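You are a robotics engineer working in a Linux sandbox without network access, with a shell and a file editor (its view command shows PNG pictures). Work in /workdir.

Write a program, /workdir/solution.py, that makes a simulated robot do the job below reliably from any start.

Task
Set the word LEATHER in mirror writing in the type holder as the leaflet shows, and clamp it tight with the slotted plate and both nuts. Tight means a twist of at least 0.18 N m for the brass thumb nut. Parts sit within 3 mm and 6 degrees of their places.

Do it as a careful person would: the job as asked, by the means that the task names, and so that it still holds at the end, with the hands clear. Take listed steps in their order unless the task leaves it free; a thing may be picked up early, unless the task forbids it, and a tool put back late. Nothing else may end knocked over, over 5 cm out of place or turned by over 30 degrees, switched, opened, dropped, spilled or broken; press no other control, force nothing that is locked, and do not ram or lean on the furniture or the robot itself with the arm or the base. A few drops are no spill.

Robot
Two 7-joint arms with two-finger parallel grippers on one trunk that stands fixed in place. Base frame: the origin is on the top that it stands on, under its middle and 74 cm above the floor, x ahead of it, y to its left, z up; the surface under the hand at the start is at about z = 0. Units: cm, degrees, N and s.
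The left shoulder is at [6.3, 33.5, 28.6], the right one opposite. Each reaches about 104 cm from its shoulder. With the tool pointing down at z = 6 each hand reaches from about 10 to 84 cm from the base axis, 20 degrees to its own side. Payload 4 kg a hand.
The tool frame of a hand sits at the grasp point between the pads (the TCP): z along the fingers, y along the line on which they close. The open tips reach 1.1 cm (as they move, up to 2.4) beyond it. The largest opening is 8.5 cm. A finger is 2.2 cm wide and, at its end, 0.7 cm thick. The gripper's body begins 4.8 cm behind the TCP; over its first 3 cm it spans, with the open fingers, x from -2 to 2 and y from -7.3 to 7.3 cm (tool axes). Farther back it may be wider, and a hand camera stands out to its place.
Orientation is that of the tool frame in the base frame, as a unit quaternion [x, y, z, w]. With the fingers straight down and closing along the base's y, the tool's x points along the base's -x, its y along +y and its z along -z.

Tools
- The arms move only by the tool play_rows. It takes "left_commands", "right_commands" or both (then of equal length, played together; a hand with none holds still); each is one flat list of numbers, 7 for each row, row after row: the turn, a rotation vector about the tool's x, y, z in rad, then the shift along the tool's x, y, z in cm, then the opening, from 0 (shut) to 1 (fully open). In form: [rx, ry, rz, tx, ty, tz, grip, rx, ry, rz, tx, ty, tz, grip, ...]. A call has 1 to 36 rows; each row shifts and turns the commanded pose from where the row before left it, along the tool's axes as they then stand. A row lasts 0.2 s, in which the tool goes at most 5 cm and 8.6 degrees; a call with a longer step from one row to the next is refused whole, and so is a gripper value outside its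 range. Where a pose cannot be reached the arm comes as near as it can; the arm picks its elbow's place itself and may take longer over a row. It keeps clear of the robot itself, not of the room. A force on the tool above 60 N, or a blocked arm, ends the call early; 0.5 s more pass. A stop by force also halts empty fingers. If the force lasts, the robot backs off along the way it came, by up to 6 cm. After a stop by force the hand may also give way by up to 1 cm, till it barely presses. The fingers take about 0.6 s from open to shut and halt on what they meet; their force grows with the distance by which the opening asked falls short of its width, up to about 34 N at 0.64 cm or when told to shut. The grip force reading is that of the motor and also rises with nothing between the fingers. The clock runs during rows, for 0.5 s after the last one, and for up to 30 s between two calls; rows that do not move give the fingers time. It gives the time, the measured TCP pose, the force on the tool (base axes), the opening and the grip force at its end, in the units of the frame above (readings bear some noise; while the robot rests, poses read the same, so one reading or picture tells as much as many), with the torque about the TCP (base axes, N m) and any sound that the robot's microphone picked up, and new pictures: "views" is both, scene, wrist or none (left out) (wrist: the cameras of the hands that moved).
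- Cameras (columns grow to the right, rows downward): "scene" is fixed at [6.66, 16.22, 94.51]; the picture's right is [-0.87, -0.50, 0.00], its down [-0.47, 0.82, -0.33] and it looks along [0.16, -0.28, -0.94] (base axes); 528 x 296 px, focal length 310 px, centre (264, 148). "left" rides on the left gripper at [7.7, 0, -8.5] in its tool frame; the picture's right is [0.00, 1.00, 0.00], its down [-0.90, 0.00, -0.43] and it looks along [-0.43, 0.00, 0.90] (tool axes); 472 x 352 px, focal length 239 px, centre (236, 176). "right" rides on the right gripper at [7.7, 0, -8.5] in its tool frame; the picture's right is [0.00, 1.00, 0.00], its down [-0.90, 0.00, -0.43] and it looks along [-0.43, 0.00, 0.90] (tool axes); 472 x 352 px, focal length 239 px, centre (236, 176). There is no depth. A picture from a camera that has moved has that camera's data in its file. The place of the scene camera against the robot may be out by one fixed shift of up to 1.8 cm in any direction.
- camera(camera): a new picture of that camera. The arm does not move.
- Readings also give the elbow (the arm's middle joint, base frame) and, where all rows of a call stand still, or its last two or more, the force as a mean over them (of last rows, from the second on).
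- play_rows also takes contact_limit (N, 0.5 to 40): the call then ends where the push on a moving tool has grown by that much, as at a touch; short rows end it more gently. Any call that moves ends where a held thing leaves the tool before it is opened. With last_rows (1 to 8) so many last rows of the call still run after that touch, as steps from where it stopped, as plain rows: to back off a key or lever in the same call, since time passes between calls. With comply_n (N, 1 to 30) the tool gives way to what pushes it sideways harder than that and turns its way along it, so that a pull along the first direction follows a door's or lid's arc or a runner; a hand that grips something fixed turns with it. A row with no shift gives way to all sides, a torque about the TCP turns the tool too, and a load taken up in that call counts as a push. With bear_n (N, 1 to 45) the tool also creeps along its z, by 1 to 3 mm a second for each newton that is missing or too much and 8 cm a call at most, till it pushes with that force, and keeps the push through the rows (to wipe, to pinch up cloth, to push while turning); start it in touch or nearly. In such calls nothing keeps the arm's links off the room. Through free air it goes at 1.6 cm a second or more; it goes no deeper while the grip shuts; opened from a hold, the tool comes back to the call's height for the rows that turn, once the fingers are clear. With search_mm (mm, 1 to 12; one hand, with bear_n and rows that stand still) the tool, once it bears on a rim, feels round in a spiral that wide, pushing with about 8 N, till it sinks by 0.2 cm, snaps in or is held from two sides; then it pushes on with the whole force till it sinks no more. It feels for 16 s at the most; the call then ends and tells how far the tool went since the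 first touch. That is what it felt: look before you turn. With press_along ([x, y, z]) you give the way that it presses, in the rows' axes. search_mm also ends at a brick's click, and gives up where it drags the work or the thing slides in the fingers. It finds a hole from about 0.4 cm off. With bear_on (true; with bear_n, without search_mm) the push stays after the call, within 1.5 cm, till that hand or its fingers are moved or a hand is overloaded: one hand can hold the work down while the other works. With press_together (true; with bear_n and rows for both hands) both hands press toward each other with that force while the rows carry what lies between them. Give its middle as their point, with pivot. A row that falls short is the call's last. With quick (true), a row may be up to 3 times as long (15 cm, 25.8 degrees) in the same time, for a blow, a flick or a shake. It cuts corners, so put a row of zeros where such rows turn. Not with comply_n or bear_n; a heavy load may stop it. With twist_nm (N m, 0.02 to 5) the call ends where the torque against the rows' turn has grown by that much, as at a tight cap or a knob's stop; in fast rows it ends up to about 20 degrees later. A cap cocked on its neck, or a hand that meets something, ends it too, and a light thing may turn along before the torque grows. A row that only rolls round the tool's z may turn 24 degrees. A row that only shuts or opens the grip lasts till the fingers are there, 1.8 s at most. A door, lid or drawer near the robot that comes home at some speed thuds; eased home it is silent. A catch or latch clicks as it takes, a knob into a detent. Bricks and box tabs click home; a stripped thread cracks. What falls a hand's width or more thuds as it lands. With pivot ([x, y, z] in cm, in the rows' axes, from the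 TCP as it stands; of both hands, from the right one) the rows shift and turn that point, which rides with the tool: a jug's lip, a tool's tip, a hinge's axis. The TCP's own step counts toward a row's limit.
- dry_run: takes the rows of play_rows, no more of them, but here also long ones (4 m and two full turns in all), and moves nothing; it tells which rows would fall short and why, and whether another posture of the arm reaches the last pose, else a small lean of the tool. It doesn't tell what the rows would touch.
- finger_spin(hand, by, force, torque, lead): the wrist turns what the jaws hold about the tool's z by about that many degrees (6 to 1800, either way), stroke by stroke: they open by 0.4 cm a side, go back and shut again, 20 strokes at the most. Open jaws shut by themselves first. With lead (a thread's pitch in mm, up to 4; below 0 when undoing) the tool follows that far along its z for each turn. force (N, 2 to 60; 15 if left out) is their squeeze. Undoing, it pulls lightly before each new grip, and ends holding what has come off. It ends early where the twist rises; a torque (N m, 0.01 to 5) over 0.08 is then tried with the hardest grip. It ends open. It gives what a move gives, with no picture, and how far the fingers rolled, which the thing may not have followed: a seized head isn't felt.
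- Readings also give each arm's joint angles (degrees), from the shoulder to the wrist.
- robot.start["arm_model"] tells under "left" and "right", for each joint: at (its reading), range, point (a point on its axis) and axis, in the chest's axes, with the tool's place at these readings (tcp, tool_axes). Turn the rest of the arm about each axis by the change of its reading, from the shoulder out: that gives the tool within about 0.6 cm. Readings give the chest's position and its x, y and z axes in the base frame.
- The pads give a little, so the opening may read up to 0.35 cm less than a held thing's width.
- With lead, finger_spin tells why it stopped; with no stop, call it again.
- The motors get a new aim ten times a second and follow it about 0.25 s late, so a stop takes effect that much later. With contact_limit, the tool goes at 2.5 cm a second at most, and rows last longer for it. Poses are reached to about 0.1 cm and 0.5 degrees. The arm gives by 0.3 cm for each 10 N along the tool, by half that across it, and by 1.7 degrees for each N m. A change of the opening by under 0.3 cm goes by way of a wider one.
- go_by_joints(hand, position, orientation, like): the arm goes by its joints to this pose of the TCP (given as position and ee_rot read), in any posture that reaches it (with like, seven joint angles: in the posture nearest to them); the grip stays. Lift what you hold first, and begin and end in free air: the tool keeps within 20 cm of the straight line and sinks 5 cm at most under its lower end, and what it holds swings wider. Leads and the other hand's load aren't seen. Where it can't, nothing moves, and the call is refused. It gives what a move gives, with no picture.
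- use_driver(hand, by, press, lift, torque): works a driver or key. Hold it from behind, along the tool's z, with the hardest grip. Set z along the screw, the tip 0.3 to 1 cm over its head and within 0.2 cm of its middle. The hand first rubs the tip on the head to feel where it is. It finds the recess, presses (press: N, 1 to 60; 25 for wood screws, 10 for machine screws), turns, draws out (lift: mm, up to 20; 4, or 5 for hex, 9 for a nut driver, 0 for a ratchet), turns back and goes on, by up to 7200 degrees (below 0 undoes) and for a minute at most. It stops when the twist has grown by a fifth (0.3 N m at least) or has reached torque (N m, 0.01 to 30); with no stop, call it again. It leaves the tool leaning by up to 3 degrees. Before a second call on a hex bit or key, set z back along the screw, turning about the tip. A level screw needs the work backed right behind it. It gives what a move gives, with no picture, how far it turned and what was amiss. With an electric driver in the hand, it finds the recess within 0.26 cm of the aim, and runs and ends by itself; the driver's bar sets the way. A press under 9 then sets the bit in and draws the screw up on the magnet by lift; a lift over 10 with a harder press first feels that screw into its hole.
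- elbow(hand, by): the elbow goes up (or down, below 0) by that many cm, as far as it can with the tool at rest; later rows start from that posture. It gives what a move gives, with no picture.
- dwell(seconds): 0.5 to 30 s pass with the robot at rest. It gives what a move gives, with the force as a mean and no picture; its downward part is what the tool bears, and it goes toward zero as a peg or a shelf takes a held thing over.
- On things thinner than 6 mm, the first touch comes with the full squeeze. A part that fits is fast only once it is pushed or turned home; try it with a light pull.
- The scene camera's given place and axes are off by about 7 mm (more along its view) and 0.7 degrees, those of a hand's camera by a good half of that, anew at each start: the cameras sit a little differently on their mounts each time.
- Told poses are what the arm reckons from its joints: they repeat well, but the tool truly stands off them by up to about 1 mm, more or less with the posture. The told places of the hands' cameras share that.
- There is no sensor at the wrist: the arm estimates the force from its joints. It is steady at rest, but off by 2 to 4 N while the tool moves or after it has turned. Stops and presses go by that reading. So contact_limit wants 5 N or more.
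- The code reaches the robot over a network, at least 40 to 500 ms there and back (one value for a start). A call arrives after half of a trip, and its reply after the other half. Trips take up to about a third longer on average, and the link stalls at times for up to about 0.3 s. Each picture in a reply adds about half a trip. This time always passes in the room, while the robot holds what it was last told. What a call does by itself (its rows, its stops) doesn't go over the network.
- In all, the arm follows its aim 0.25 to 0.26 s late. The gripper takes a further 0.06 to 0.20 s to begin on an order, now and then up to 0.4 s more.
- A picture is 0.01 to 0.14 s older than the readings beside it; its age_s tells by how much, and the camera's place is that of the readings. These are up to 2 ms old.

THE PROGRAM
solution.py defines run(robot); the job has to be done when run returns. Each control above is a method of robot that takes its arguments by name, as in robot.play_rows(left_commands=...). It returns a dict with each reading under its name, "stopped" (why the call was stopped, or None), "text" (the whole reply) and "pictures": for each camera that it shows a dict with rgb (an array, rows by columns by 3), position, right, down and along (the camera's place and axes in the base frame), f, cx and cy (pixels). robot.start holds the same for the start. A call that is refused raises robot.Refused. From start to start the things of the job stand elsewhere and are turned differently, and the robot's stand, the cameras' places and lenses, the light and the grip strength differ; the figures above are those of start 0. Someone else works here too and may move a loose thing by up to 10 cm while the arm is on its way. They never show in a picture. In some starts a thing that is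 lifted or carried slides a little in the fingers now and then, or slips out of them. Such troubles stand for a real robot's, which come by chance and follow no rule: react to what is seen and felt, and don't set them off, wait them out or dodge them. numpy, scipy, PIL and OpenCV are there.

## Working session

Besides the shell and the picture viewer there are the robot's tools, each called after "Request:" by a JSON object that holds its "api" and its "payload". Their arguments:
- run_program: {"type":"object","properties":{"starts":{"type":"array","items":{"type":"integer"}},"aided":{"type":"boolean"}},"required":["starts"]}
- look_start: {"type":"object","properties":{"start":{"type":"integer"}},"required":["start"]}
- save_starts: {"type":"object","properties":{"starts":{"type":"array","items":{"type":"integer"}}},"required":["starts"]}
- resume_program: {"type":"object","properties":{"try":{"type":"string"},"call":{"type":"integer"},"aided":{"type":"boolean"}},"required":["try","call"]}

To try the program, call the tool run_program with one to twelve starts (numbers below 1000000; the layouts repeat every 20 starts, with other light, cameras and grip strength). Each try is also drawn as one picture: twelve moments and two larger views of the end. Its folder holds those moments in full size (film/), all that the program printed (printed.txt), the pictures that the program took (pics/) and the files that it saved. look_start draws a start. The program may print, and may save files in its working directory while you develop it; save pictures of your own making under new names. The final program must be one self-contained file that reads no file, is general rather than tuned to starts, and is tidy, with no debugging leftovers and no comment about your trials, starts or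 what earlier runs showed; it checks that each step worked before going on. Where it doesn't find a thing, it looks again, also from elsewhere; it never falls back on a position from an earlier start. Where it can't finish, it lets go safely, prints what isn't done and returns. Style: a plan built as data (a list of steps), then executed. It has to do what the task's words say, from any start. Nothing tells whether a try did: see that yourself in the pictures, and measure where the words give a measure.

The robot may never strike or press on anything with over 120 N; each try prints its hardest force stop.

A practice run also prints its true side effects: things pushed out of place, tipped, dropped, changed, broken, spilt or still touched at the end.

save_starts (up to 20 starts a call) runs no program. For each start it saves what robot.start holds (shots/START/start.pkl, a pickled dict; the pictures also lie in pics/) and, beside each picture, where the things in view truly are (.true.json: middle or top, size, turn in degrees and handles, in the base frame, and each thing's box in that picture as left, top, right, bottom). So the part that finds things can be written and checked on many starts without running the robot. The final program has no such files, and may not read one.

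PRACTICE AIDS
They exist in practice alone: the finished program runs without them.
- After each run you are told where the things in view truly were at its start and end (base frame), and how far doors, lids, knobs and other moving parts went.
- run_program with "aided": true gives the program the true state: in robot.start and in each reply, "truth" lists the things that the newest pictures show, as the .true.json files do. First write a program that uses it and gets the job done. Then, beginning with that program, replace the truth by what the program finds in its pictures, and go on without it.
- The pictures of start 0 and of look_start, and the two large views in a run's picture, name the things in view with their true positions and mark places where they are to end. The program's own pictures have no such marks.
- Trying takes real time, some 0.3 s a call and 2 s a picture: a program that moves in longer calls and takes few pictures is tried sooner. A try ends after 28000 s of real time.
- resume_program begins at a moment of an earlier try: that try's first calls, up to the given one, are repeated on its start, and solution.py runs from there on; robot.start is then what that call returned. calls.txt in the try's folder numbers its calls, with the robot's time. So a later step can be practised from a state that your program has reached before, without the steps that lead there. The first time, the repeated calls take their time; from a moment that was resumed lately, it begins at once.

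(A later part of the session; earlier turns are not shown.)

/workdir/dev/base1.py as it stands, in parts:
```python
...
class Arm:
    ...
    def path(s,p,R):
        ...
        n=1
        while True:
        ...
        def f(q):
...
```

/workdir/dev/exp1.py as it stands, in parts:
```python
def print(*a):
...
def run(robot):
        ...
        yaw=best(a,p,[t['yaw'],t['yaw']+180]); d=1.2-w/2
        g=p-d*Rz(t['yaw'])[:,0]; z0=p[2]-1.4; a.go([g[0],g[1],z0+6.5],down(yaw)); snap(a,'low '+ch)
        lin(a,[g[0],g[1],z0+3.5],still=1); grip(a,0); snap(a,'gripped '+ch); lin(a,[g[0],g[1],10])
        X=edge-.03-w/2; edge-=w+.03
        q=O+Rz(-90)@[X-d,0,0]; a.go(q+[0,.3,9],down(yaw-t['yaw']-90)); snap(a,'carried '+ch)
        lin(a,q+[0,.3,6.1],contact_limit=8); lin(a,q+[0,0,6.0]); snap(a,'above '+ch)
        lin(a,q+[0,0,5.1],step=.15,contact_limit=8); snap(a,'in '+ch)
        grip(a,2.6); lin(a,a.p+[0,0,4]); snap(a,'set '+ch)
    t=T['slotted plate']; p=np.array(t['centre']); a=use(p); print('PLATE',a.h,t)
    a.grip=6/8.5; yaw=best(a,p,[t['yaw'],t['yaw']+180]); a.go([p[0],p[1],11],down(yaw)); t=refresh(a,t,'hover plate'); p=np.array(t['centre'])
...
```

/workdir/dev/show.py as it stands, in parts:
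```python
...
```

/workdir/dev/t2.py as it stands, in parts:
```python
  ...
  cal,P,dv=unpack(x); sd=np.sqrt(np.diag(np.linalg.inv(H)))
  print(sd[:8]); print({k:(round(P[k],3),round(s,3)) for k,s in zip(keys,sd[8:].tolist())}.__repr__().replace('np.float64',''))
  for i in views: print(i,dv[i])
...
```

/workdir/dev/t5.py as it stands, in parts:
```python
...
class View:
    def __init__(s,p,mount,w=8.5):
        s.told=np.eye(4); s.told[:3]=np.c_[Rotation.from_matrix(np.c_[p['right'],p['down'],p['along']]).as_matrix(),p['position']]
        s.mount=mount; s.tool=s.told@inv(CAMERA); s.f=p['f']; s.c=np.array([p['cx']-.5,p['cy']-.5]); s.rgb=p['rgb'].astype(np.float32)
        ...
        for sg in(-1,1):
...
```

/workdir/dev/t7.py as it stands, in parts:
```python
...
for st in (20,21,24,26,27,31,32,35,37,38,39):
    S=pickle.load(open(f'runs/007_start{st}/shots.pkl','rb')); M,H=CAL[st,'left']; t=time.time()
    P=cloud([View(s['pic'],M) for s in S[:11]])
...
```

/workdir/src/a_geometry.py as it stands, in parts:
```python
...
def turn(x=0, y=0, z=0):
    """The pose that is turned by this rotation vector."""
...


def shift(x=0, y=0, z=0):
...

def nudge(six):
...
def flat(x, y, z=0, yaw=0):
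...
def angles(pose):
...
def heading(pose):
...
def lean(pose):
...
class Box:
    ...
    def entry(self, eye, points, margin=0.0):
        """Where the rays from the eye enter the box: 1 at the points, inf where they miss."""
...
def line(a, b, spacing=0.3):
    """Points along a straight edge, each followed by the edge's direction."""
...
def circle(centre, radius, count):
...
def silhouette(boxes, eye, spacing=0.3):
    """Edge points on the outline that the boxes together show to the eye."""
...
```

View /workdir/dev/a.png

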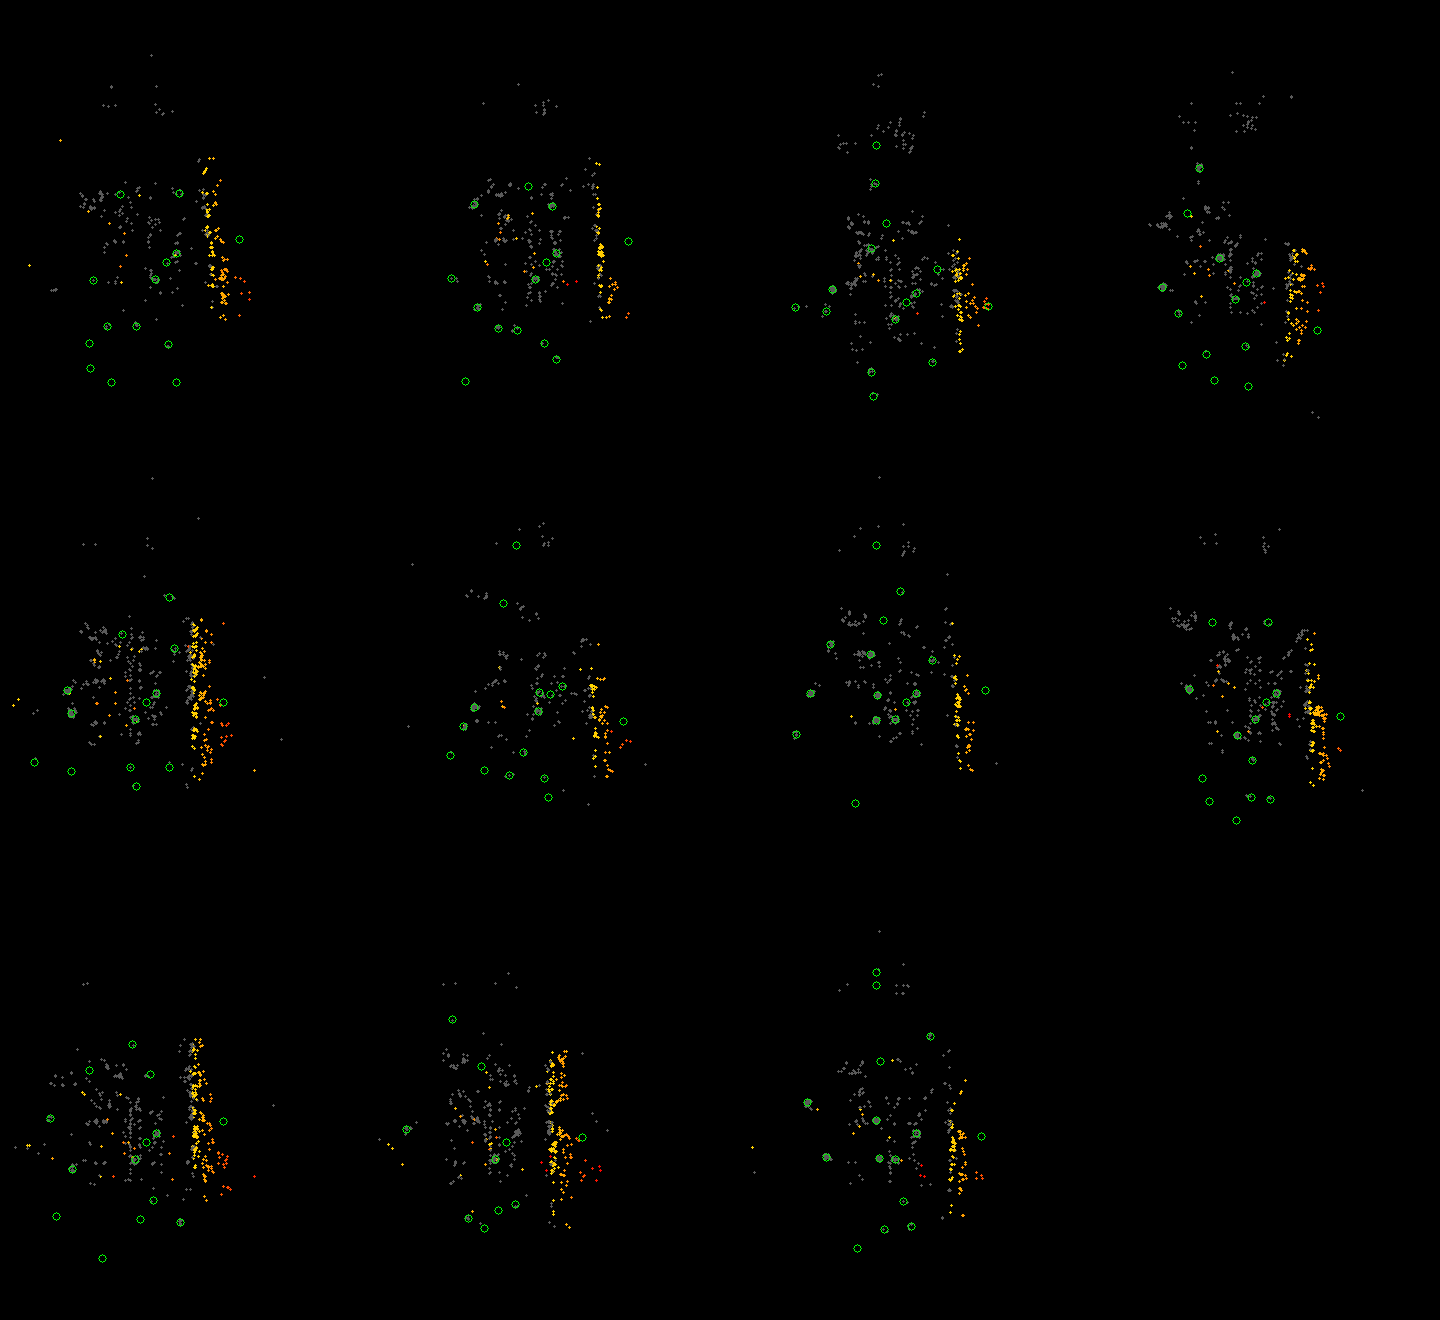

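View /workdir/runs/009_start10/film.png

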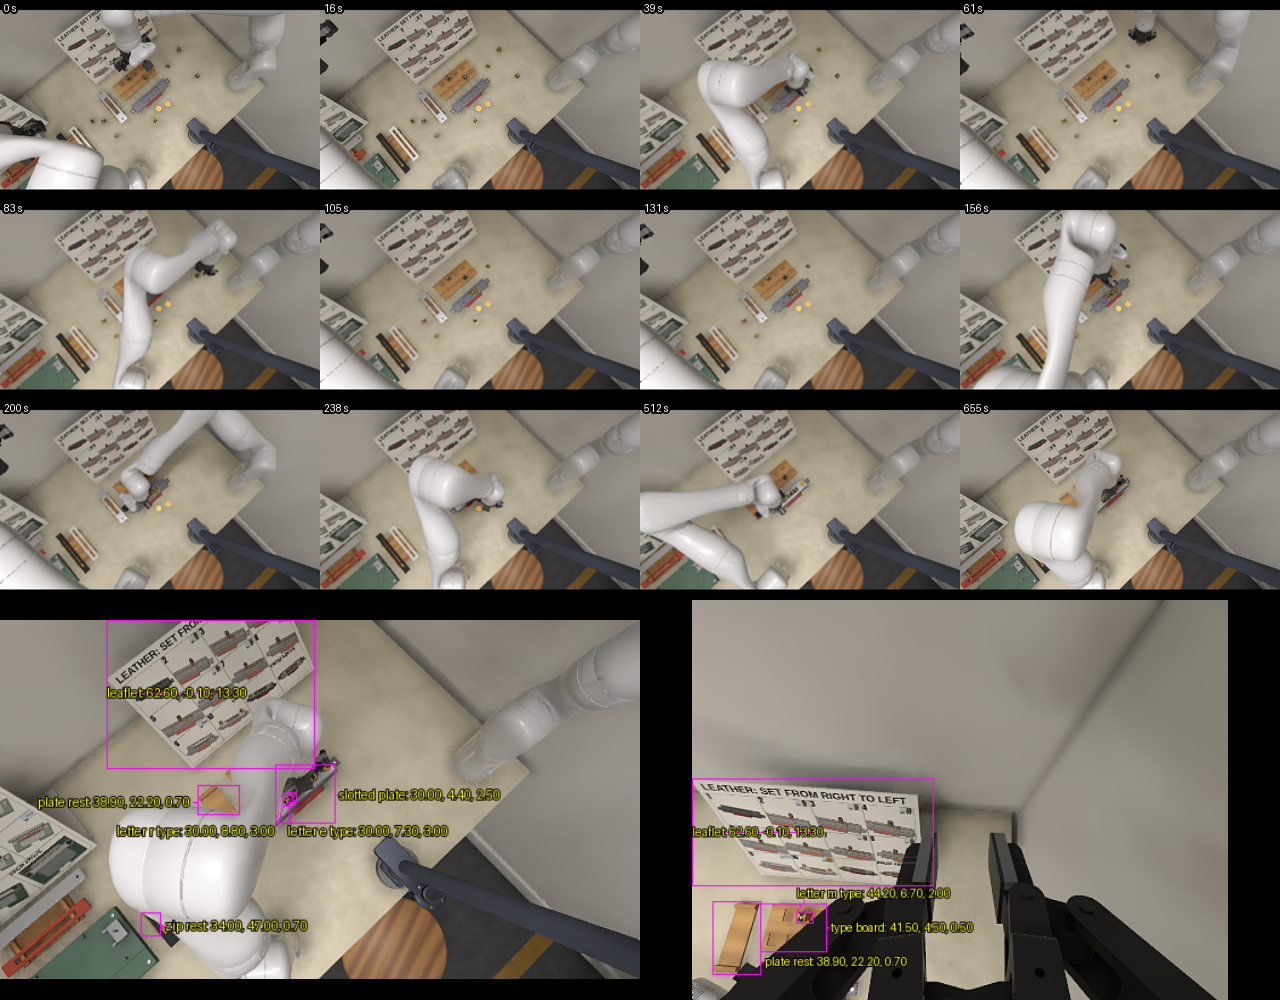

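```bash
cd /workdir && cat > src/b_shapes.py <<'EOF'


# --------------------------------------------------------------------------------- shapes

WORD = "LEATHER"
NUT, PLATE = "nut", "plate"

# For each letter: the width of its type, and its mirrored strokes on a square from -1 to 1.
FONT = {
    "L": (1.2, [[(1, 1), (1, -1), (-1, -1)]]),
    "E": (1.3, [[(-1, 1), (1, 1), (1, -1), (-1, -1)], [(1, 0), (-0.6, 0)]]),
    "A": (1.7, [[(-1, -1), (0, 1), (1, -1)], [(-0.6, -0.4), (0.6, -0.4)]]),
    "T": (1.4, [[(-1, 1), (1, 1)], [(0, 1), (0, -1)]]),
    "H": (1.6, [[(-1, -1), (-1, 1)], [(1, -1), (1, 1)], [(-1, 0), (1, 0)]]),
    "R": (1.5, [[(1, -1), (1, 1), (-0.5, 1), (-1, 0.7), (-1, 0.35), (-0.5, 0.04), (1, 0.04)],
                [(0.1, 0.04), (-1, -1)]]),
    "M": (2.0, [[(-1, -1), (-1, 1), (0, -0.4), (1, 1), (1, -1)]]),
    "V": (1.8, [[(-1, 1), (0, -1), (1, 1)]]),
}
GLYPH_HEIGHT = 2.77
NUT_RADIUS, NUT_HEIGHT, NUT_BORE = 1.27, 1.1, 0.32
PLATE_HEIGHT, PLATE_BORE, SLOT = 0.5, 0.37, (5.2, 0.99)

HOLDER_HEIGHT, POCKET_FLOOR, POCKET_END = 2.23, 1.6, 5.14
STUD_X, STUD_HEIGHT = 8.6, 3.8
HOLDER = [box(10.5, 2.4, (0, HOLDER_HEIGHT)), box(12.7, 1.2, (0, 0.4))]
RED_BAR = box(5, (-3.6, -2.4), (0, 1.5))
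STUDS = [box(0.3, 0.3, (0, STUD_HEIGHT)).at(shift(x)) for x in (STUD_X, -STUD_X)]
BOARD = box(11.2, 5, (0, 1))
PLATE_REST = box(7, 2.8, (-1.4, 0.4))
MAST = box(4.5, 4.5, (0, 100))

DOWN = turn(y=180)
CAMERA = shift(7.69, 0, -8.48) @ turn(z=90) @ turn(x=-25.5)


@lru_cache(None)
def solids(kind):
    """A part as boxes in its own frame, which lies in the middle of its underside."""
    if kind == PLATE:
        return [box(10, 2, (0, PLATE_HEIGHT))]
    if kind == NUT:
        return [box(1.26, 0.73, (0, NUT_HEIGHT)).at(turn(z=a)) for a in (0, 60, 120)]
    half = FONT[kind][0] / 2
    return [box(half, 0.9, (0.6, 2.7)), box(half, 1.2, (0, 0.6))]


@dataclass(eq=False)
class Part:
    kind: str
    pose: np.ndarray
    seen_from: float = 0.0

    @property
    def middle(self):
        return put(self.pose, solids(self.kind)[0].pose[:3, 3])

    @property
    def fallen(self):
        return lean(self.pose) > 35

    def boxes(self):
        return [one.at(self.pose) for one in solids(self.kind)]

    def corners(self):
        return np.vstack([one.corners() for one in self.boxes()])


def tips(opening):
    """How far the finger tips reach beyond the TCP."""
    return np.sqrt(5.68 ** 2 - (opening / 2 - 0.544) ** 2) - 3.2


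def finger_boxes(opening):
    tip, inner = tips(opening), opening / 2
    layers = [(1.1, 0.75, 0, 3.8), (0.8, 1.35, 0.3, 3.8), (1.9, 1.45, 3.5, 7), (1.4, 3.3, 4.0, 7)]
    return [box(half, (side * inner, side * (inner + thick)), (tip - high, tip - low))
            for half, thick, low, high in layers for side in (-1, 1)]


def surface(boxes, spacing):
    """Points all over the boxes."""
    points = []
    for one in boxes:
        counts = np.ceil(2 * one.half / spacing).astype(int) + 1
        grid = np.array(list(product(*[np.linspace(-1, 1, n) for n in counts])))
        points.append(put(one.pose, grid[abs(grid).max(1) == 1] * one.half))
    return np.vstack(points)


PALM = [box(2, 7.3, (-8.5, -3.5)), box(4.5, 4.5, (-32, -7.5)), box((3, 9.5), 2.2, (-12, -8))]


@lru_cache(None)
def hand_points(opening):
    fingers = finger_boxes(opening)
    return np.vstack([surface(fingers[:4], 0.6), surface(fingers[4:], 1.5), surface(PALM, 3.5)])


def holder_outline(eye):
    body, bar = silhouette(HOLDER, eye), silhouette([RED_BAR], eye)
    return np.vstack([body[RED_BAR.entry(eye, body[:, :3], 0.1) > 1],
                      bar[HOLDER[0].entry(eye, bar[:, :3], -0.02) > 1]])


def plate_outline(eye):
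    (x, y), z = SLOT, PLATE_HEIGHT
    edges = [silhouette(solids(PLATE), eye)]
    for s in (-1, 1):
        edges += [line((-x, s * y, z), (x, s * y, z)), line((s * x, -y, z), (s * x, y, z), 0.15),
                  circle((s * STUD_X, 0, z), PLATE_BORE, 16)]
    return np.vstack(edges)


def nut_outline(eye):
    low = circle((0, 0, 0), NUT_RADIUS, 36)
    facing = low[:, :2] @ eye[:2] > 1.5 * NUT_RADIUS ** 2
    low[~facing, 2] = NUT_HEIGHT
    return np.vstack([low, circle((0, 0, NUT_HEIGHT), NUT_BORE, 20)])


def grid(half_x, half_y, step):
    nx, ny = int(half_x / step), int(half_y / step)
    x, y = np.meshgrid(np.arange(-nx, nx + 1) * step, np.arange(-ny, ny + 1) * step)
    return np.dstack([x, y, 0 * x])


@lru_cache(None)
def face(kind, step):
    """Points on the top of a type or nut, and how far each lies inside the bright metal."""
    if kind == NUT:
        points = grid(0.85, 0.85, step)
        return points, norm(points, axis=2) - NUT_BORE
    width, strokes = FONT[kind]
    points = grid(width / 2 - 0.01, 0.86, step)
    inside = []
    for stroke in strokes:
        knots = np.array(stroke) * (width / 2 - 0.25, 0.63)
        for a, b in zip(knots, knots[1:]):
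            pose = flat(*(a + b) / 2, yaw=np.degrees(np.arctan2(*(b - a)[::-1])))
            inside.append(-box(norm(b - a) / 2 + 0.13, 0.135, 1).at(pose).distance(points))
    return points, np.max(inside, axis=0)
EOF
cat > src/c_vision.py <<'EOF'


# --------------------------------------------------------------------------------- vision

class Camera:
    """What is learnt about a hand camera: how it sits on its mount, and the table's hue in it."""

    def __init__(self):
        self.mount = np.eye(4)
        self.table_hue = None


def sample(image, pixels):
    shape = pixels.shape[:-1]
    table = pixels.reshape(shape[0], -1, 2).astype(np.float32)
    return cv2.remap(image, table, None, cv2.INTER_LINEAR).reshape(shape + image.shape[2:])


def fill(image, pixels, value):
    hull = cv2.convexHull(np.round(np.clip(pixels, -2000, 2000) * 16).astype(np.int32))
    cv2.fillConvexPoly(image, hull, value, shift=4)


class View:
    """A hand camera's picture. Hue is the pair log(R/G), log(G/B), which shade does not alter."""

    def __init__(self, picture, camera, opening):
        axes = np.c_[picture["right"], picture["down"], picture["along"]]
        self.told = shift(*picture["position"]) @ turn(*angles(axes))
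        self.tool = self.told @ inv(CAMERA)
        self.camera, self.focal = camera, picture["f"]
        self.centre = np.array([picture["cx"], picture["cy"]]) - 0.5
        self.rgb = picture["rgb"].astype(np.float32)
        self.light = self.rgb[..., :2].mean(2)
        self.clear = np.pad(np.ones_like(self.light[3:-3, 3:-3]), 3)
        for one in finger_boxes(opening):
            fill(self.clear, self.project(Box(self.tool @ one.pose, one.half + 0.12).corners()), 0)
        logs = np.log(cv2.GaussianBlur(self.rgb, (0, 0), 0.7) + 8)
        self.hue = logs[..., :2] - logs[..., 1:]
        self.usual_hue = np.median(self.hue[self.light > np.median(self.light)], axis=0)

    @property
    def pose(self):
        return self.told @ self.camera.mount

    @property
    def eye(self):
        return self.pose[:3, 3]

    def tint(self):
        """The hue against the table's."""
        table = self.usual_hue if self.camera.table_hue is None else self.camera.table_hue
        return (self.hue - table) * self.clear[..., None]

    def brass(self):
        """From 0 to 1: brass is yellower than wood and stronger in colour than the table."""
        red, yellow = np.moveaxis(self.tint(), 2, 0)
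        sure = np.minimum((yellow - 1.4 * red - 0.02) / 0.1, (yellow - 0.08) / 0.2)
        return np.clip(np.minimum(sure, (self.light - 12) / 10), 0, 1)

    def bare_table(self):
        tint = cv2.blur(self.tint(), (3, 3))
        return (abs(tint).max(2) < 0.05) * self.clear

    def pixels(self, local):
        return local[..., :2] / np.maximum(local[..., 2:], 0.1) * self.focal + self.centre

    def project(self, points):
        return self.pixels(put(inv(self.pose), points))

    def rays(self, pixels):
        rays = np.c_[(pixels - self.centre) / self.focal, np.ones(len(pixels))] @ self.pose[:3, :3].T
        return rays / norm(rays, axis=1, keepdims=True)

    def at(self, image, points):
        return sample(image, self.project(points))

    def shows(self, point, size=1.0):
        return self.at(self.clear, point + SIGNS * size).min() > 0.99


def hunt(view, image, patterns, step, centre, radius, yaws):
    """Correlate level patterns with the picture round a point: the best (score, pose) of each."""
    margin = max(max(pattern.shape) for pattern in patterns) * step / 2
    points = grid(radius + margin, radius + margin, step)
    size, poses = len(points), [flat(*centre, yaw) for yaw in yaws]
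    stack = np.vstack([sample(image, view.pixels(put(inv(view.pose) @ p, points))) for p in poses])
    stack += np.random.default_rng(0).normal(0, 0.05 * stack.std() + 1e-3, stack.shape)
    found = []
    for pattern in patterns:
        score = cv2.matchTemplate(stack, pattern.astype(np.float32), cv2.TM_CCOEFF_NORMED)
        x = (np.arange(score.shape[1]) + (pattern.shape[1] - size) / 2) * step
        y = (np.arange(score.shape[0]) % size + (pattern.shape[0] - size) / 2) * step
        score[np.hypot(x, y[:, None]) > radius] = -1
        row, column = np.unravel_index(score.argmax(), score.shape)
        found.append((score[row, column], poses[row // size] @ shift(x[column], y[row])))
    return found


def find_edges(image, pixels, normals, reach, least):
    """How far along each normal the nearest clear edge lies, and whether there is one."""
    steps = np.arange(-reach - 1, reach + 1.01, 0.25)
    along = np.array([[-1], [0], [1]]) * (normals[:, ::-1] * (1, -1))[:, None, None]
    profile = sample(image, pixels[:, None, None] + along
                     + steps[:, None, None] * normals[:, None, None]).mean(2)
    slope, steps = norm(profile[:, 4:] - profile[:, :-4], axis=2), steps[2:-2]
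    peaks = np.pad(slope[:, 1:-1] >= np.maximum(slope[:, 2:], slope[:, :-2]), ((0, 0), (1, 1)))
    worth = np.minimum(slope, 4 * least + 0.2 * slope) * np.exp(-0.5 * (steps / reach) ** 2)
    best = (worth * peaks).argmax(1)
    top = slope[np.arange(len(best)), best]
    weight = np.maximum(slope - 0.4 * top[:, None], 0) * (abs(steps - steps[best, None]) < 1.01)
    return weight @ steps / (weight.sum(1) + 1e-9), (best > 0) & (top > least)


def fit_outline(views, outline, pose, doubt, reaches=(6, 4, 3, 2, 1.5), mount_doubt=1e-6):
    """Pull an outline on to the pictures' edges: by hue from afar, by brightness at the last.

    Gives the pose and the share of the outline that lies on edges. With a mount_doubt, the
    camera's place on its mount is corrected along with the pose.
    """
    doubt, state = np.r_[doubt, [mount_doubt] * 6], np.zeros(12)

    def seen(view, state):
        return inv(view.pose @ nudge(state[6:])) @ pose @ nudge(state)

    for reach in reaches:
        slopes, misses, total = [], [], 0
        for view in views:
            now = seen(view, state)
            edges = outline(inv(now)[:3, 3])
            edges = edges[sample(view.clear, view.pixels(put(now, edges[:, :3]))) > 0.99]
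            if not len(edges):
                continue
            points = edges[:, :3]
            pixels = view.pixels(put(now, points))
            along = view.pixels(put(now, points + 0.01 * edges[:, 3:])) - pixels + 1e-9
            normals = along[:, ::-1] * (-1, 1) / norm(along, axis=1, keepdims=True)
            image, least = (view.hue, 0.025) if reach > 2.5 else (view.rgb, 8)
            miss, good = find_edges(image, pixels, normals, reach, least)
            moved = [view.pixels(put(seen(view, state + step), points)) for step in np.eye(12) / 1e3]
            slopes += list(1e3 * ((moved - pixels) * normals).sum(2).T[good])
            misses += list(miss[good])
            total += len(edges)
        if len(misses) < 20:
            return pose, 0.0
        slopes, misses, change = np.array(slopes), np.array(misses), np.zeros(12)
        for scale in (1, 0.7, 0.5, 0.35, 0.25, 0.25):
            weighted = slopes.T / (1 + ((slopes @ change - misses) / (scale * reach)) ** 2) ** 2
            change = np.linalg.solve(weighted @ slopes + np.diag(doubt ** -2.0),
                                     weighted @ misses - state / doubt ** 2)
        state += change
    views[0].camera.mount = views[0].camera.mount @ nudge(state[6:])
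    return pose @ nudge(state), (abs(slopes @ change - misses) < 0.8).sum() / total


def unit(values):
    values = np.ravel(values) - np.mean(values)
    return values / (norm(values) + 1e-6)


def fit_glyph(views, letter, pose, doubt):
    """Lay a type's glyph on to the pictures. Gives the pose and the poorest correlation."""
    points, inside = face(letter, 0.05)
    top, doubt = pose @ shift(z=GLYPH_HEIGHT), np.array(doubt, float)
    steps = np.diag([0.02, 0.02, 0.02, 1.5, 1.5, 1.5])
    state = np.zeros(6)
    patterns = [unit(np.tanh(inside / (0.02 + 0.6 * norm(view.eye - top[:3, 3]) / view.focal)))
                for view in views]

    def seen(state):
        return [unit(view.at(view.light, put(top @ nudge(state), points))) for view in views]

    for _ in range(12):
        slopes = np.array([(np.hstack(seen(state + s)) - np.hstack(seen(state - s))) / (2 * s.max())
                           for s in steps]) * 40
        misses = (np.hstack(patterns) - np.hstack(seen(state))) * 40
        state += np.linalg.solve(slopes @ slopes.T + np.diag(doubt ** -2),
                                 slopes @ misses - state / doubt ** 2)
    return top @ nudge(state) @ shift(z=-GLYPH_HEIGHT), min(map(np.dot, patterns, seen(state)))


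def read_type(view, top, radius, letters=tuple(FONT)):
    """The standing type whose glyph lies near this point, or None."""
    patterns = [np.tanh(face(letter, 0.1)[1] / 0.1) for letter in letters]
    found = hunt(view, view.light, patterns, 0.1, top, radius, range(0, 360, 10))
    fits = []
    for (score, pose), letter in sorted(zip(found, letters), key=lambda f: -f[0][0])[:3]:
        if score > 0.6:
            pose = pose @ shift(z=-GLYPH_HEIGHT)
            fits.append((*fit_glyph([view], letter, pose, (0.3, 0.3, 0.1, 2, 2, 10)), letter))
    fits.sort(key=lambda fit: -fit[1])
    if not fits or fits[0][1] < 0.85 or (len(fits) > 1 and fits[1][1] > fits[0][1] - 0.05):
        return None
    pose, _, letter = fits[0]
    return Part(letter, pose, norm(view.eye - top))


def read_nut(view, top, radius):
    """The flat nut whose bore lies near this point, or None."""
    score, pose = hunt(view, view.light, [np.tanh(face(NUT, 0.1)[1] / 0.1)], 0.1, top, radius, [0])[0]
    if score < 0.7:
        return None
    pose, share = fit_outline([view], nut_outline, pose @ shift(z=-NUT_HEIGHT),
                              (0.3, 0.3, 0.2, 1, 1, 0.01), (2.5, 2, 1.5))
    return Part(NUT, pose, norm(view.eye - top)) if share > 0.7 else None


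def brass_spots(view, height=1.4):
    """Where the picture shows brass: points at about a part's height."""
    brass = (view.brass() > 0.5).astype(np.uint8)
    joined = cv2.morphologyEx(brass, cv2.MORPH_CLOSE, np.ones((5, 5)))
    _, _, stats, middles = cv2.connectedComponentsWithStats(joined)
    spots = []
    for area, ray in zip(stats[1:, cv2.CC_STAT_AREA], view.rays(middles[1:])):
        if ray[2] < -0.45:
            distance = (height - view.eye[2]) / ray[2]
            if area * (distance * (ray @ view.pose[:3, 2]) / view.focal) ** 2 > 0.8:
                spots.append(view.eye + distance * ray)
    return spots


def paint(points, *layers):
    """A picture of boxes from above: each layer is a box and its tint."""
    image = np.zeros(points.shape[:2] + (2,))
    for one, tint in layers:
        image[one.distance(points + (0, 0, one.pose[2, 3])) < 0] = tint
    return cv2.GaussianBlur(image, (0, 0), 0.7)


STEEL_TINT, RED_TINT, WOOD_TINT = (-0.08, -0.2), (0.3, -0.1), (0.3, 0.3)


def hunt_shape(view, layers, height, yaws, centre=None, radius=45, hide=()):
    """Where a large flat shape best fits the picture's tints: (score, pose of its top)."""
    tint = np.clip(cv2.GaussianBlur(view.tint(), (0, 0), 1), -0.3, 0.3)
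    for one in hide:
        fill(tint, view.project(one.corners()), 0)
    centre = view.tool[:2, 3] if centre is None else centre[:2]
    pattern = paint(grid(*np.max([one.half[:2] for one, _ in layers], axis=0) + 2, 0.4), *layers)
    return hunt(view, tint, [pattern], 0.4, (*centre, height), radius, yaws)[0]


def find_holder(view):
    layers = [(one, STEEL_TINT) for one in HOLDER] + [(RED_BAR, RED_TINT)]
    score, pose = hunt_shape(view, layers, 1.5, range(0, 360, 6))
    pose, share = fit_outline([view], holder_outline, pose @ shift(z=-1.5), (1, 1, 0.5, 0.3, 0.3, 4))
    return flat(*pose[:2, 3], 0, heading(pose)) if score > 0.6 and share > 0.6 else None


def find_plate(view, hide, centre=None, radius=45):
    layers = [(solids(PLATE)[0], STEEL_TINT), (box(*SLOT, 1), (0.1, 0.1))]
    hide = list(hide)
    for _ in range(2):
        score, pose = hunt_shape(view, layers, 1.5, range(0, 180, 4), centre, radius, hide)
        if score < 0.4:
            break
        fitted, share = fit_outline([view], plate_outline, pose @ shift(z=-PLATE_HEIGHT),
                                    (1, 1, 0.7, 0.5, 0.5, 4), (10, 6, 4, 3, 2, 1.5))
        if share > 0.7 and -0.7 < fitted[2, 3] < 4:
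            return Part(PLATE, fitted, norm(view.eye - fitted[:3, 3]))
        hide.append(solids(PLATE)[0].at(pose))
    return None


def meeting(eyes, rays):
    """The point nearest to all rays, and its largest distance from one."""
    across = np.array([np.eye(3) - np.outer(ray, ray) for ray in rays])
    point = np.linalg.lstsq(across.sum(0), np.einsum("nij,nj->i", across, eyes), rcond=None)[0]
    return point, max(norm(a @ (point - eye)) for a, eye in zip(across, eyes))


def find_leaflet(views):
    """The leaning leaflet as a box, from the print that shows in several pictures, or None."""
    sift, marks, points = cv2.SIFT_create(contrastThreshold=0.02), [], []
    for view in views:
        keys, looks = sift.detectAndCompute(view.light.astype(np.uint8), view.clear.astype(np.uint8))
        if len(keys) > 1:
            marks.append((view.eye, view.rays(np.array([key.pt for key in keys])), looks))
    for (eye_a, rays_a, looks_a), (eye_b, rays_b, looks_b) in combinations(marks, 2):
        for best, second in cv2.BFMatcher().knnMatch(looks_a, looks_b, k=2):
            a, b = rays_a[best.queryIdx], rays_b[best.trainIdx]
            if best.distance < 0.8 * second.distance and a @ b < 0.99:
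                point, miss = meeting([eye_a, eye_b], [a, b])
                if miss < 0.15 and 3.5 < point[2] < 30:
                    points.append(point)
    if len(points) < 20:
        return None
    points, chance, on_sheet = np.array(points), np.random.default_rng(0), []
    for _ in range(500):
        a, b, c = chance.choice(points, 3, replace=False)
        normal = np.cross(b - a, c - a)
        near = points[abs((points - a) @ normal) < 0.3 * norm(normal)]
        if abs(normal[2]) < 0.8 * norm(normal) and len(near) > len(on_sheet):
            on_sheet = near
    if len(on_sheet) < 20:
        return None
    middle = on_sheet.mean(0)
    normal = np.linalg.svd(on_sheet - middle, full_matrices=False)[2][2]
    normal *= np.sign(normal @ (views[0].eye - middle))
    level = np.cross((0, 0, 1), normal) / norm(normal[:2])
    up = np.cross(normal, level)
    pose = shift(*middle - up * middle[2] / up[2])
    pose[:3, :3] = np.c_[level, up, normal]
    ends, tables = [], [view.bare_table() for view in views]
    for way, start in zip((-1, 1), np.percentile((on_sheet - middle) @ level, (5, 95))):
        x = start + way * np.arange(0, 40, 0.5)
        probes = put(pose, [[(a, height, 0) for height in (1, 2, 3, 4)] for a in x])
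        beyond = np.any([view.at(t, probes).min(1) > 0.9 for view, t in zip(views, tables)], axis=0)
        ends.append(x[beyond.argmax() if beyond.any() else -1])
    return box(ends, (0, 31), (-3, 0.3)).at(pose)
EOF
cat > dev/lib.py <<'EOF'
import sys,pickle,time,json,glob
sys.path.insert(0,'/workdir/dev')
from show import grid as montage
for _f in sorted(glob.glob('/workdir/src/[a-y]_*.py')): exec(compile(open(_f).read(),_f,'exec'))
np.set_printoptions(precision=2,suppress=True,linewidth=190)
def six(T): return np.r_[T[:3,3],angles(T)]
def kind_of(t):
    n=t['name']; return n[7].upper() if n.startswith('letter') else 'nut' if 'nut' in n else 'plate' if n=='slotted plate' else n
def start_truth(st):
    T={}
    for c in('scene','left','right'):
        for t in json.load(open(f'/workdir/shots/{st%20}/pics/000_{c}.true.json'))['things']: T[t['name'],tuple(t['centre'])]=t
    return list(T.values())
def centre(part): return put(part.pose,[0,0,{'nut':.55,'plate':.25}.get(part.kind,1.4)])
def compare(part,truth):
    c=centre(part); t=min(truth,key=lambda t:norm(c-t['centre'])); per=180 if part.kind in('H','plate') else 360
    return kind_of(t),c-t['centre'],0 if part.kind=='nut' else (heading(part.pose)-t['yaw']+per/2)%per-per/2
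EOF
cat > dev/t8.py <<'EOF'
from lib import *
CAMS={}
for st in (20,21,24,26,27,31,32,35,37,38,39):
    S=pickle.load(open(f'runs/007_start{st}/shots.pkl','rb')); T=start_truth(st)+[t for s in S for t in s['truth']]
    for h in('left','right'):
        cam=Camera(); V=[View(s['pic'],cam,8.5) for s in S if s['hand']==h]; t0=time.time()
        Hs=[find_holder(v) for v in V[:2]+V[3:4]]; H=[x for x in Hs if x is not None][0]; t1=time.time()
        H,share=fit_outline(V[2:7],holder_outline,H,(1,1,.03,.03,.03,3),(20,14,10,6,4,3,2,1.5,1.5),.4)
        ring=put(H,circle((0,0,0),1,60)[:,:3]*(15,6,0)); cam.table_hue=np.median(np.vstack([v.at(v.hue,ring)[v.at(v.clear,ring)>.99] for v in V[2:7]]),axis=0)
        CAMS[st,h]=cam.mount,cam.table_hue,H
        V=[View(s['pic'],cam,8.5) for s in S if s['hand']==h]
        L=find_leaflet(V[:7]); t2=time.time(); tl=[t for t in T if t['name']=='leaflet'][0]
        print(st,h,[x is not None for x in Hs],six(H),round(share,2),cam.table_hue,'leaf',L and (L.pose[:3,3]-tl['centre'],L.half[0].round(1),(heading(L.pose)-tl['yaw']).round(1),lean(L.pose).round(1)),round(t1-t0,1),round(t2-t1,1))
        E=[];bad=[];miss=[]
        for i,v in enumerate(V):
            for p in brass_spots(v):
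                if L and L.entry(v.eye,p[None],.5)[0]<1: continue
                d=norm(p-v.eye)
                if d>42: continue
                along=lambda z:v.eye+(p-v.eye)*(z-v.eye[2])/(p[2]-v.eye[2])
                part=read_nut(v,along(1.1),1.2) or read_type(v,along(GLYPH_HEIGHT),2.2)
                t=min(T,key=lambda t:norm(p-t['centre']))
                if not part:
                    if v.shows(p,1.3): miss.append((i,kind_of(t) if norm(p-t['centre'])<2.5 else tuple(p[:2].round().tolist()),round(d),round(np.degrees(np.arccos((v.eye-p)[2]/d)))))
                    continue
                k,e,y=compare(part,T)
                if k!=part.kind or abs(y)>10: bad.append((i,k,part.kind,e,y,d))
                elif k not in'MV': E.append([*e,y])
        t3=time.time(); PL=[]
        for i,v in enumerate(V if h=='left' else []):
            p=find_plate(v,[b.at(H) for b in HOLDER]) if i in(0,1,3,8,10) else None
            if p: PL.append((i,*[np.round(x,2).tolist() for x in compare(p,[t for t in T if kind_of(t)=='plate'])[1:]]))
        print('    n',len(E),np.mean(E,0),np.std(E,0),'bad',bad,'miss',miss,round(t3-t2,1),PL,round(time.time()-t3,1))
pickle.dump(CAMS,open('dev/cams007.pkl','wb'))
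EOF
python dev/t8.py | sed 's/np.float64//g; s/array//g'
```

```text
20 left [True, True, True] [ 25.02   4.53   0.01  -0.     0.   -89.9 ] 0.92 [0.09 0.22] leaf (([-1.  , -0.07, -0.53]), (21.3), (0.4), (60.2)) 2.2 0.6
    n 16 [ 0.01 -0.02 -0.15  0.1 ] [0.07 0.08 0.11 0.56] bad [] miss [(2, 'E', 26, 53), (2, 'A', 29, 57), (2, 'M', 30, 58), (6, 'E', 30, 42), (8, 'T', 38, 43), (9, 'T', 35, 39)] 2.0 [(0, [-0.0, 0.07, -0.31], 0.13), (1, [-0.03, 0.13, -0.33], 0.02), (3, [-0.05, 0.15, -0.19], 0.15), (8, [-0.03, 0.12, -0.13], 0.0), (10, [0.0, -0.01, -0.16], 0.13)] 2.6
20 right [False, True, True] [ 24.93   4.18  -0.01  -0.01  -0.01 -90.41] 0.93 [0.12 0.24] leaf (([-1.13, -0.37, -0.58]), (21.4), (-0.2), (59.8)) 2.2 0.6
    n 34 [-0.25 -0.29 -0.12 -0.07] [0.1  0.11 0.07 1.21] bad [(4, 'R', 'T', ([4.29, 0.85, 0.06]), (-124.43660955092088), (35.956800694685896))] miss [(4, 'A', 26, 51), (5, 'A', 30, 55), (9, 'E', 37, 43)] 3.0 [] 0.0
21 left [True, True, True] [ 30.05   4.61   0.01   0.     0.   -89.95] 0.85 [0.1  0.22] leaf (([-1.06,  0.2 , -0.61]), (21.5), (-0.5), (59.6)) 2.3 0.7
    n 21 [ 0.01  0.06 -0.08 -0.1 ] [0.09 0.07 0.08 0.9 ] bad [] miss [(2, 'R', 22, 42), (2, 'E', 26, 53), (2, 'T', 29, 56), (2, 'E', 29, 56), (2, 'M', 29, 56), (3, 'M', 33, 38), (5, 'H', 30, 56), (6, 'E', 29, 40), (6, 'nut', 28, 37), (8, 'nut', 28, 15)] 2.8 [(0, [-0.01, 0.34, -0.45], 0.13), (1, [-0.01, 0.37, -0.15], 0.39), (3, [0.03, 0.2, -0.09], 0.04), (8, [0.07, 0.26, -0.16], -0.34), (10, [-0.01, 0.12, -0.17], -0.04)] 2.6
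21 right [True, True, True] [ 29.86   4.56  -0.02   0.     0.   -90.54] 0.88 [0.09 0.24] leaf (([-1.01, -0.08, -0.56]), (21.5), (-0.6), (59.9)) 2.4 0.8
    n 28 [-0.23  0.07 -0.11 -0.54] [0.1  0.11 0.06 0.93] bad [] miss [(2, (37.0, 10.0), 24, 49), (2, 'M', 29, 56), (4, 'E', 25, 50), (4, 'E', 26, 51), (4, 'L', 30, 57), (5, 'E', 30, 55), (5, 'R', 28, 53), (7, 'nut', 36, 44)] 3.0 [] 0.0
24 left [True, True, True] [ 30.02  -5.47  -0.01   0.    -0.   -89.87] 0.76 [0.11 0.22] leaf (([-0.93,  0.27, -0.73]), (21.4), (0.5), (58.9)) 2.1 0.8
    n 11 [ 0.07  0.08 -0.08  0.66] [0.14 0.11 0.05 0.71] bad [] miss [(2, 'E', 23, 43), (2, 'H', 29, 56), (2, 'V', 26, 51), (2, 'T', 34, 61), (2, 'M', 30, 56), (3, 'E', 32, 33), (3, 'nut', 38, 44), (3, 'M', 34, 37), (3, 'A', 38, 45), (4, 'nut', 19, 23), (4, 'M', 24, 45), (4, 'E', 24, 45), (5, 'nut', 24, 43), (5, 'E', 25, 46), (5, 'E', 27, 51), (5, 'L', 29, 54), (6, 'E', 26, 26), (6, 'nut', 27, 31), (6, 'L', 31, 42), (7, 'E', 27, 13), (7, 'L', 31, 31), (8, 'E', 30, 20), (9, 'E', 29, 16), (10, 'black zip', 36, 40)] 3.1 [(0, [-0.15, 0.12, -0.43], -0.12), (1, [-0.23, 0.39, -0.5], -0.29), (3, [-0.05, 0.2, -0.27], -0.45), (8, [0.03, 0.12, -0.29], -0.21), (10, [-0.02, 0.01, -0.13], -0.11)] 2.2
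24 right [True, True, True] [ 29.92  -5.46  -0.01   0.     0.   -90.2 ] 0.9 [0.09 0.2 ] leaf (([-0.95, -0.01, -0.52]), (21.5), (0.1), (60.2)) 2.1 0.6
    n 32 [-0.06  0.08 -0.15  0.01] [0.09 0.08 0.11 0.8 ] bad [] miss [(2, 'E', 26, 51), (2, 'M', 30, 57), (2, 'A', 34, 62), (3, 'E', 30, 28), (6, 'E', 27, 34)] 2.6 [] 0.0
26 left [True, True, True] [ 25.14  -0.43   0.01   0.    -0.   -90.1 ] 0.87 [0.02 0.17] leaf (([-0.99,  0.35, -0.56]), (21.1), (0.7), (59.9)) 2.0 0.6
    n 25 [ 0.13  0.14 -0.16  0.3 ] [0.07 0.09 0.09 1.28] bad [] miss [(2, (27.0, -21.0), 31, 60), (2, 'M', 29, 58), (4, 'M', 23, 47), (6, 'E', 30, 43), (8, 'T', 38, 46), (10, (32.0, 46.0), 39, 47)] 2.6 [(0, [0.06, 0.28, -0.22], -0.1), (1, [0.07, 0.46, -0.32], -0.12), (3, [0.13, 0.21, -0.15], -0.18), (8, [0.13, 0.17, -0.22], 0.03), (10, [0.05, 0.14, -0.19], -0.16)] 2.3
26 right [False, True, True] [ 25.    -0.59  -0.01   0.01   0.   -90.3 ] 0.91 [0.06 0.19] leaf (([-1.14,  0.06, -0.53]), (21.2), (-0.3), (60.2)) 2.1 0.6
    n 35 [-0.07 -0.01 -0.12 -0.19] [0.1  0.12 0.09 1.17] bad [] miss [(2, 'M', 29, 58), (3, 'E', 38, 47), (5, 'A', 25, 48), (5, 'L', 26, 50), (8, 'E', 33, 34), (8, 'E', 37, 43), (9, 'R', 37, 44)] 2.8 [] 0.0
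27 left [False, True, True] [ 20.01   4.44   0.01  -0.    -0.   -90.15] 0.82 [0.11 0.22] leaf (([-1.13, -0.16, -0.54]), (21.4), (-0.1), (60.1)) 2.0 0.6
    n 19 [-0.01 -0.07 -0.15 -0.55] [0.08 0.08 0.1  1.32] bad [] miss [(2, 'E', 33, 62), (2, 'M', 29, 58), (3, 'M', 33, 39), (4, 'M', 23, 46), (5, 'A', 22, 41), (5, 'R', 25, 48), (7, 'R', 31, 35), (8, 'R', 31, 30), (8, 'E', 34, 39), (9, 'M', 28, 13), (9, 'E', 32, 33), (9, 'E', 40, 48)] 2.4 [(0, [-0.08, 0.1, -0.31], -0.6), (1, [-0.04, 0.19, -0.26], -0.28), (3, [0.03, 0.05, -0.11], -0.68), (8, [0.03, 0.09, -0.26], -0.54), (10, [-0.03, 0.01, -0.07], -0.59)] 2.1
27 right [False, True, True] [ 20.1    4.66  -0.     0.01   0.   -90.14] 0.91 [0.09 0.22] leaf (([-0.92, -0.03, -0.54]), (21.3), (-0.1), (60.1)) 2.0 0.6
    n 32 [ 0.1   0.17 -0.13 -0.18] [0.09 0.08 0.11 1.6 ] bad [] miss [(2, 'H', 33, 62), (2, 'M', 29, 58), (4, 'T', 28, 55), (7, 'R', 31, 35)] 2.4 [] 0.0
31 left [True, True, True] [ 30.1    4.57   0.01   0.    -0.   -89.93] 0.91 [0.08 0.19] leaf (([-1.06, -0.01, -0.5 ]), (21.5), (0.2), (60.3)) 1.9 0.5
    n 29 [ 0.16  0.09 -0.29  0.03] [0.21 0.1  0.24 0.67] bad [] miss [] 2.5 [(0, [0.05, 0.15, -0.26], 0.47), (1, [0.07, 0.25, -0.2], 0.68), (3, [0.06, 0.16, -0.14], 0.44), (8, [0.1, 0.08, -0.17], 0.26), (10, [0.07, 0.04, -0.14], 0.43)] 2.3
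31 right [True, True, True] [ 30.     4.44  -0.     0.    -0.   -89.87] 0.89 [0.06 0.17] leaf (([-1.03, -0.08, -0.54]), (21.4), (0.5), (60.1)) 2.0 0.6
    n 40 [ 0.08 -0.05 -0.17  0.03] [0.19 0.08 0.15 1.01] bad [] miss [(2, 'T', 24, 49), (4, 'nut', 27, 53), (5, 'H', 26, 52), (5, 'E', 33, 60), (6, 'nut', 28, 38), (8, 'R', 36, 43), (9, 'R', 33, 36)] 3.1 [] 0.0
32 left [True, True, True] [ 30.02   4.45   0.01  -0.    -0.01 -90.03] 0.91 [0.05 0.19] leaf (([-1.07,  0.02, -0.46]), (21.3), (0.2), (60.6)) 1.8 0.5
    n 40 [ 0.   -0.03 -0.14 -0.06] [0.08 0.1  0.1  1.03] bad [(2, 'T', 'L', ([-0.09, -0.41,  0.06]), (179.58960496673058), (33.00610834427233)), (5, 'M', 'L', ([ 1.05,  0.1 , -0.76]), (-55.64012169874323), (20.821503874482573))] miss [(2, 'M', 29, 58), (3, 'T', 38, 46), (4, 'M', 23, 46), (4, 'H', 23, 46), (5, 'R', 27, 53), (5, 'L', 31, 58), (8, 'T', 38, 45), (9, 'T', 33, 35), (9, 'E', 42, 50)] 3.5 [(0, [0.02, 0.07, -0.34], -0.45), (1, [0.01, 0.13, -0.15], -0.28), (3, [-0.04, -0.03, -0.05], -0.52), (8, [-0.02, 0.01, -0.16], -0.89), (10, [-0.06, -0.13, -0.12], -0.55)] 2.3
32 right [True, True, True] [ 30.02   4.67   0.01   0.     0.   -89.95] 0.94 [0.09 0.21] leaf (([-0.92,  0.18, -0.51]), (21.3), (0.2), (60.3)) 2.0 0.5
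    n 25 [ 0.04  0.19 -0.09 -0.05] [0.07 0.05 0.08 0.48] bad [] miss [(2, 'H', 26, 52), (2, 'M', 30, 58), (2, 'T', 35, 63), (5, 'R', 26, 50), (6, 'R', 28, 38)] 2.2 [] 0.0
35 left [True, True, True] [ 30.03   4.56   0.     0.     0.   -90.19] 0.87 [0.07 0.16] leaf (([-1.15,  0.04, -0.56]), (21.1), (-0.4), (59.9)) 1.9 0.6
    n 13 [ 0.05  0.   -0.17  0.  ] [0.12 0.07 0.08 1.02] bad [] miss [(2, 'T', 24, 50), (2, 'M', 29, 58), (4, 'M', 24, 47), (5, 'L', 24, 47), (8, 'E', 40, 48), (9, 'E', 36, 42)] 2.1 [(0, [-0.03, 0.24, -0.29], -0.11), (1, [0.04, 0.44, -0.19], 0.3), (3, [0.01, 0.22, -0.11], 0.06), (8, [0.06, 0.16, -0.14], 0.02), (10, [-0.03, 0.1, -0.15], 0.01)] 2.3
35 right [False, True, True] [ 30.14   4.39  -0.01   0.    -0.   -90.58] 0.93 [0.08 0.16] leaf (([-0.82, -0.52, -0.5 ]), (21.3), (-0.6), (60.3)) 1.9 0.6
    n 29 [-0.03 -0.11 -0.11 -0.64] [0.13 0.09 0.09 0.84] bad [(9, 'M', 'V', ([ 0.53, -0.98, -0.83]), (153.22797471100694), (29.095776534786904))] miss [(2, 'T', 21, 43), (2, 'M', 29, 58), (3, 'E', 36, 44), (3, 'T', 29, 29), (4, 'T', 20, 39), (4, 'R', 26, 52), (5, 'L', 22, 41), (5, 'T', 23, 44), (5, 'R', 28, 54), (6, 'L', 25, 30), (7, 'L', 27, 19), (8, 'E', 37, 44)] 2.8 [] 0.0
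37 left [False, True, True] [ 20.03   4.5    0.01   0.    -0.   -90.02] 0.84 [0.06 0.19] leaf (([-1.07,  0.04, -0.56]), (21.2), (0.1), (59.9)) 2.0 0.5
    n 9 [ 0.14 -0.02 -0.14  0.56] [0.08 0.05 0.06 1.38] bad [] miss [(2, 'M', 28, 58), (3, 'nut', 34, 42), (3, 'R', 34, 41), (3, 'M', 33, 39), (4, 'M', 23, 47), (4, 'E', 29, 57), (5, 'L', 21, 40), (5, 'T', 28, 55), (7, 'T', 34, 42), (8, 'T', 33, 37), (8, 'E', 39, 47), (9, 'M', 27, 13), (9, 'E', 34, 38)] 2.4 [(0, [-0.07, 0.12, -0.31], 0.17), (1, [-0.05, 0.46, -0.53], 0.13), (3, [-0.01, 0.08, -0.18], 0.05), (8, [-0.03, 0.12, -0.24], -0.22), (10, [-0.33, 0.09, -0.65], 0.11)] 2.5
37 right [False, True, True] [ 20.     4.64   0.     0.     0.   -90.02] 0.91 [0.05 0.18] leaf (([-1.09,  0.08, -0.52]), (21.4), (0.3), (60.2)) 1.9 0.6
    n 19 [ 0.04  0.16 -0.1   0.57] [0.09 0.04 0.08 1.03] bad [] miss [(2, 'R', 29, 58), (2, 'M', 29, 58), (3, 'E', 35, 42), (4, 'R', 28, 55), (4, 'nut', 29, 56), (5, 'T', 25, 49), (5, 'L', 25, 49), (6, 'T', 28, 40), (7, 'nut', 29, 30), (7, 'A', 36, 45), (7, 'T', 34, 42), (8, 'A', 36, 42), (9, 'A', 38, 46)] 2.3 [] 0.0
38 left [False, True, True] [ 20.     4.57   0.01   0.     0.   -90.06] 0.88 [0.05 0.18] leaf (([-1.18,  0.25, -0.54]), (21.2), (-0.0), (60.1)) 2.0 0.6
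    n 12 [-0.02  0.05 -0.11 -0.3 ] [0.05 0.09 0.12 1.33] bad [] miss [(2, 'T', 30, 58), (3, 'T', 32, 34), (3, 'H', 34, 40), (7, 'R', 34, 41), (8, 'R', 34, 37), (9, 'M', 28, 13), (10, 'E', 38, 44)] 2.2 [(0, [-0.08, 0.21, -0.24], -0.3), (1, [-0.01, 0.36, -0.17], -0.21), (3, [-0.05, 0.02, 0.06], -0.2), (8, [-0.07, 0.11, -0.13], -0.21), (10, [-0.14, 0.03, -0.09], -0.31)] 2.4
38 right [False, True, True] [ 20.12   4.46   0.     0.     0.   -90.34] 0.89 [0.01 0.15] leaf (([-0.81, -0.05, -0.57]), (21.3), (-0.7), (59.9)) 1.9 0.5
    n 22 [ 0.06 -0.02 -0.09 -0.57] [0.1  0.05 0.07 0.82] bad [] miss [(2, 'A', 30, 59), (2, 'M', 29, 58), (3, 'T', 34, 41), (4, 'T', 28, 55), (4, 'E', 28, 56), (4, 'A', 29, 57), (5, 'R', 26, 51), (5, 'E', 30, 58), (5, 'H', 34, 61), (6, 'R', 29, 40), (7, 'R', 34, 41), (8, 'nut', 37, 44)] 2.9 [] 0.0
39 left [True, True, True] [ 29.98   4.48   0.     0.     0.   -90.03] 0.92 [0.05 0.15] leaf (([-0.99,  0.05, -0.57]), (21.2), (0.1), (59.9)) 2.0 0.5
    n 30 [-0.02 -0.01 -0.15 -0.54] [0.08 0.06 0.07 0.93] bad [] miss [(2, 'V', 25, 52), (2, (41.0, 12.0), 26, 53), (2, (42.0, -4.0), 29, 57), (5, 'E', 31, 58)] 2.6 [(0, [0.03, 0.03, -0.29], 0.34), (1, [0.06, 0.09, -0.24], 0.35), (3, [0.04, 0.11, -0.25], 0.33), (8, [0.05, 0.05, -0.22], -0.08), (10, [-0.02, -0.02, -0.19], 0.24)] 2.5
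39 right [True, True, True] [ 30.07   4.51  -0.     0.    -0.   -89.71] 0.9 [0.07 0.17] leaf (([-0.85, -0.11, -0.71]), (21.1), (0.3), (59.0)) 2.0 0.6
    n 34 [ 0.07  0.07 -0.12 -0.07] [0.08 0.12 0.08 0.95] bad [(9, 'M', 'V', ([ 0.34, -0.79, -0.81]), (153.05968752601837), (29.306029125913767))] miss [(2, (41.0, -5.0), 27, 53), (2, 'M', 28, 56), (2, (40.0, 10.0), 27, 53), (4, 'nut', 30, 57), (5, 'nut', 27, 52), (6, 'E', 30, 43), (8, 'nut', 32, 33), (8, 'nut', 33, 35)] 2.8 [] 0.0
```

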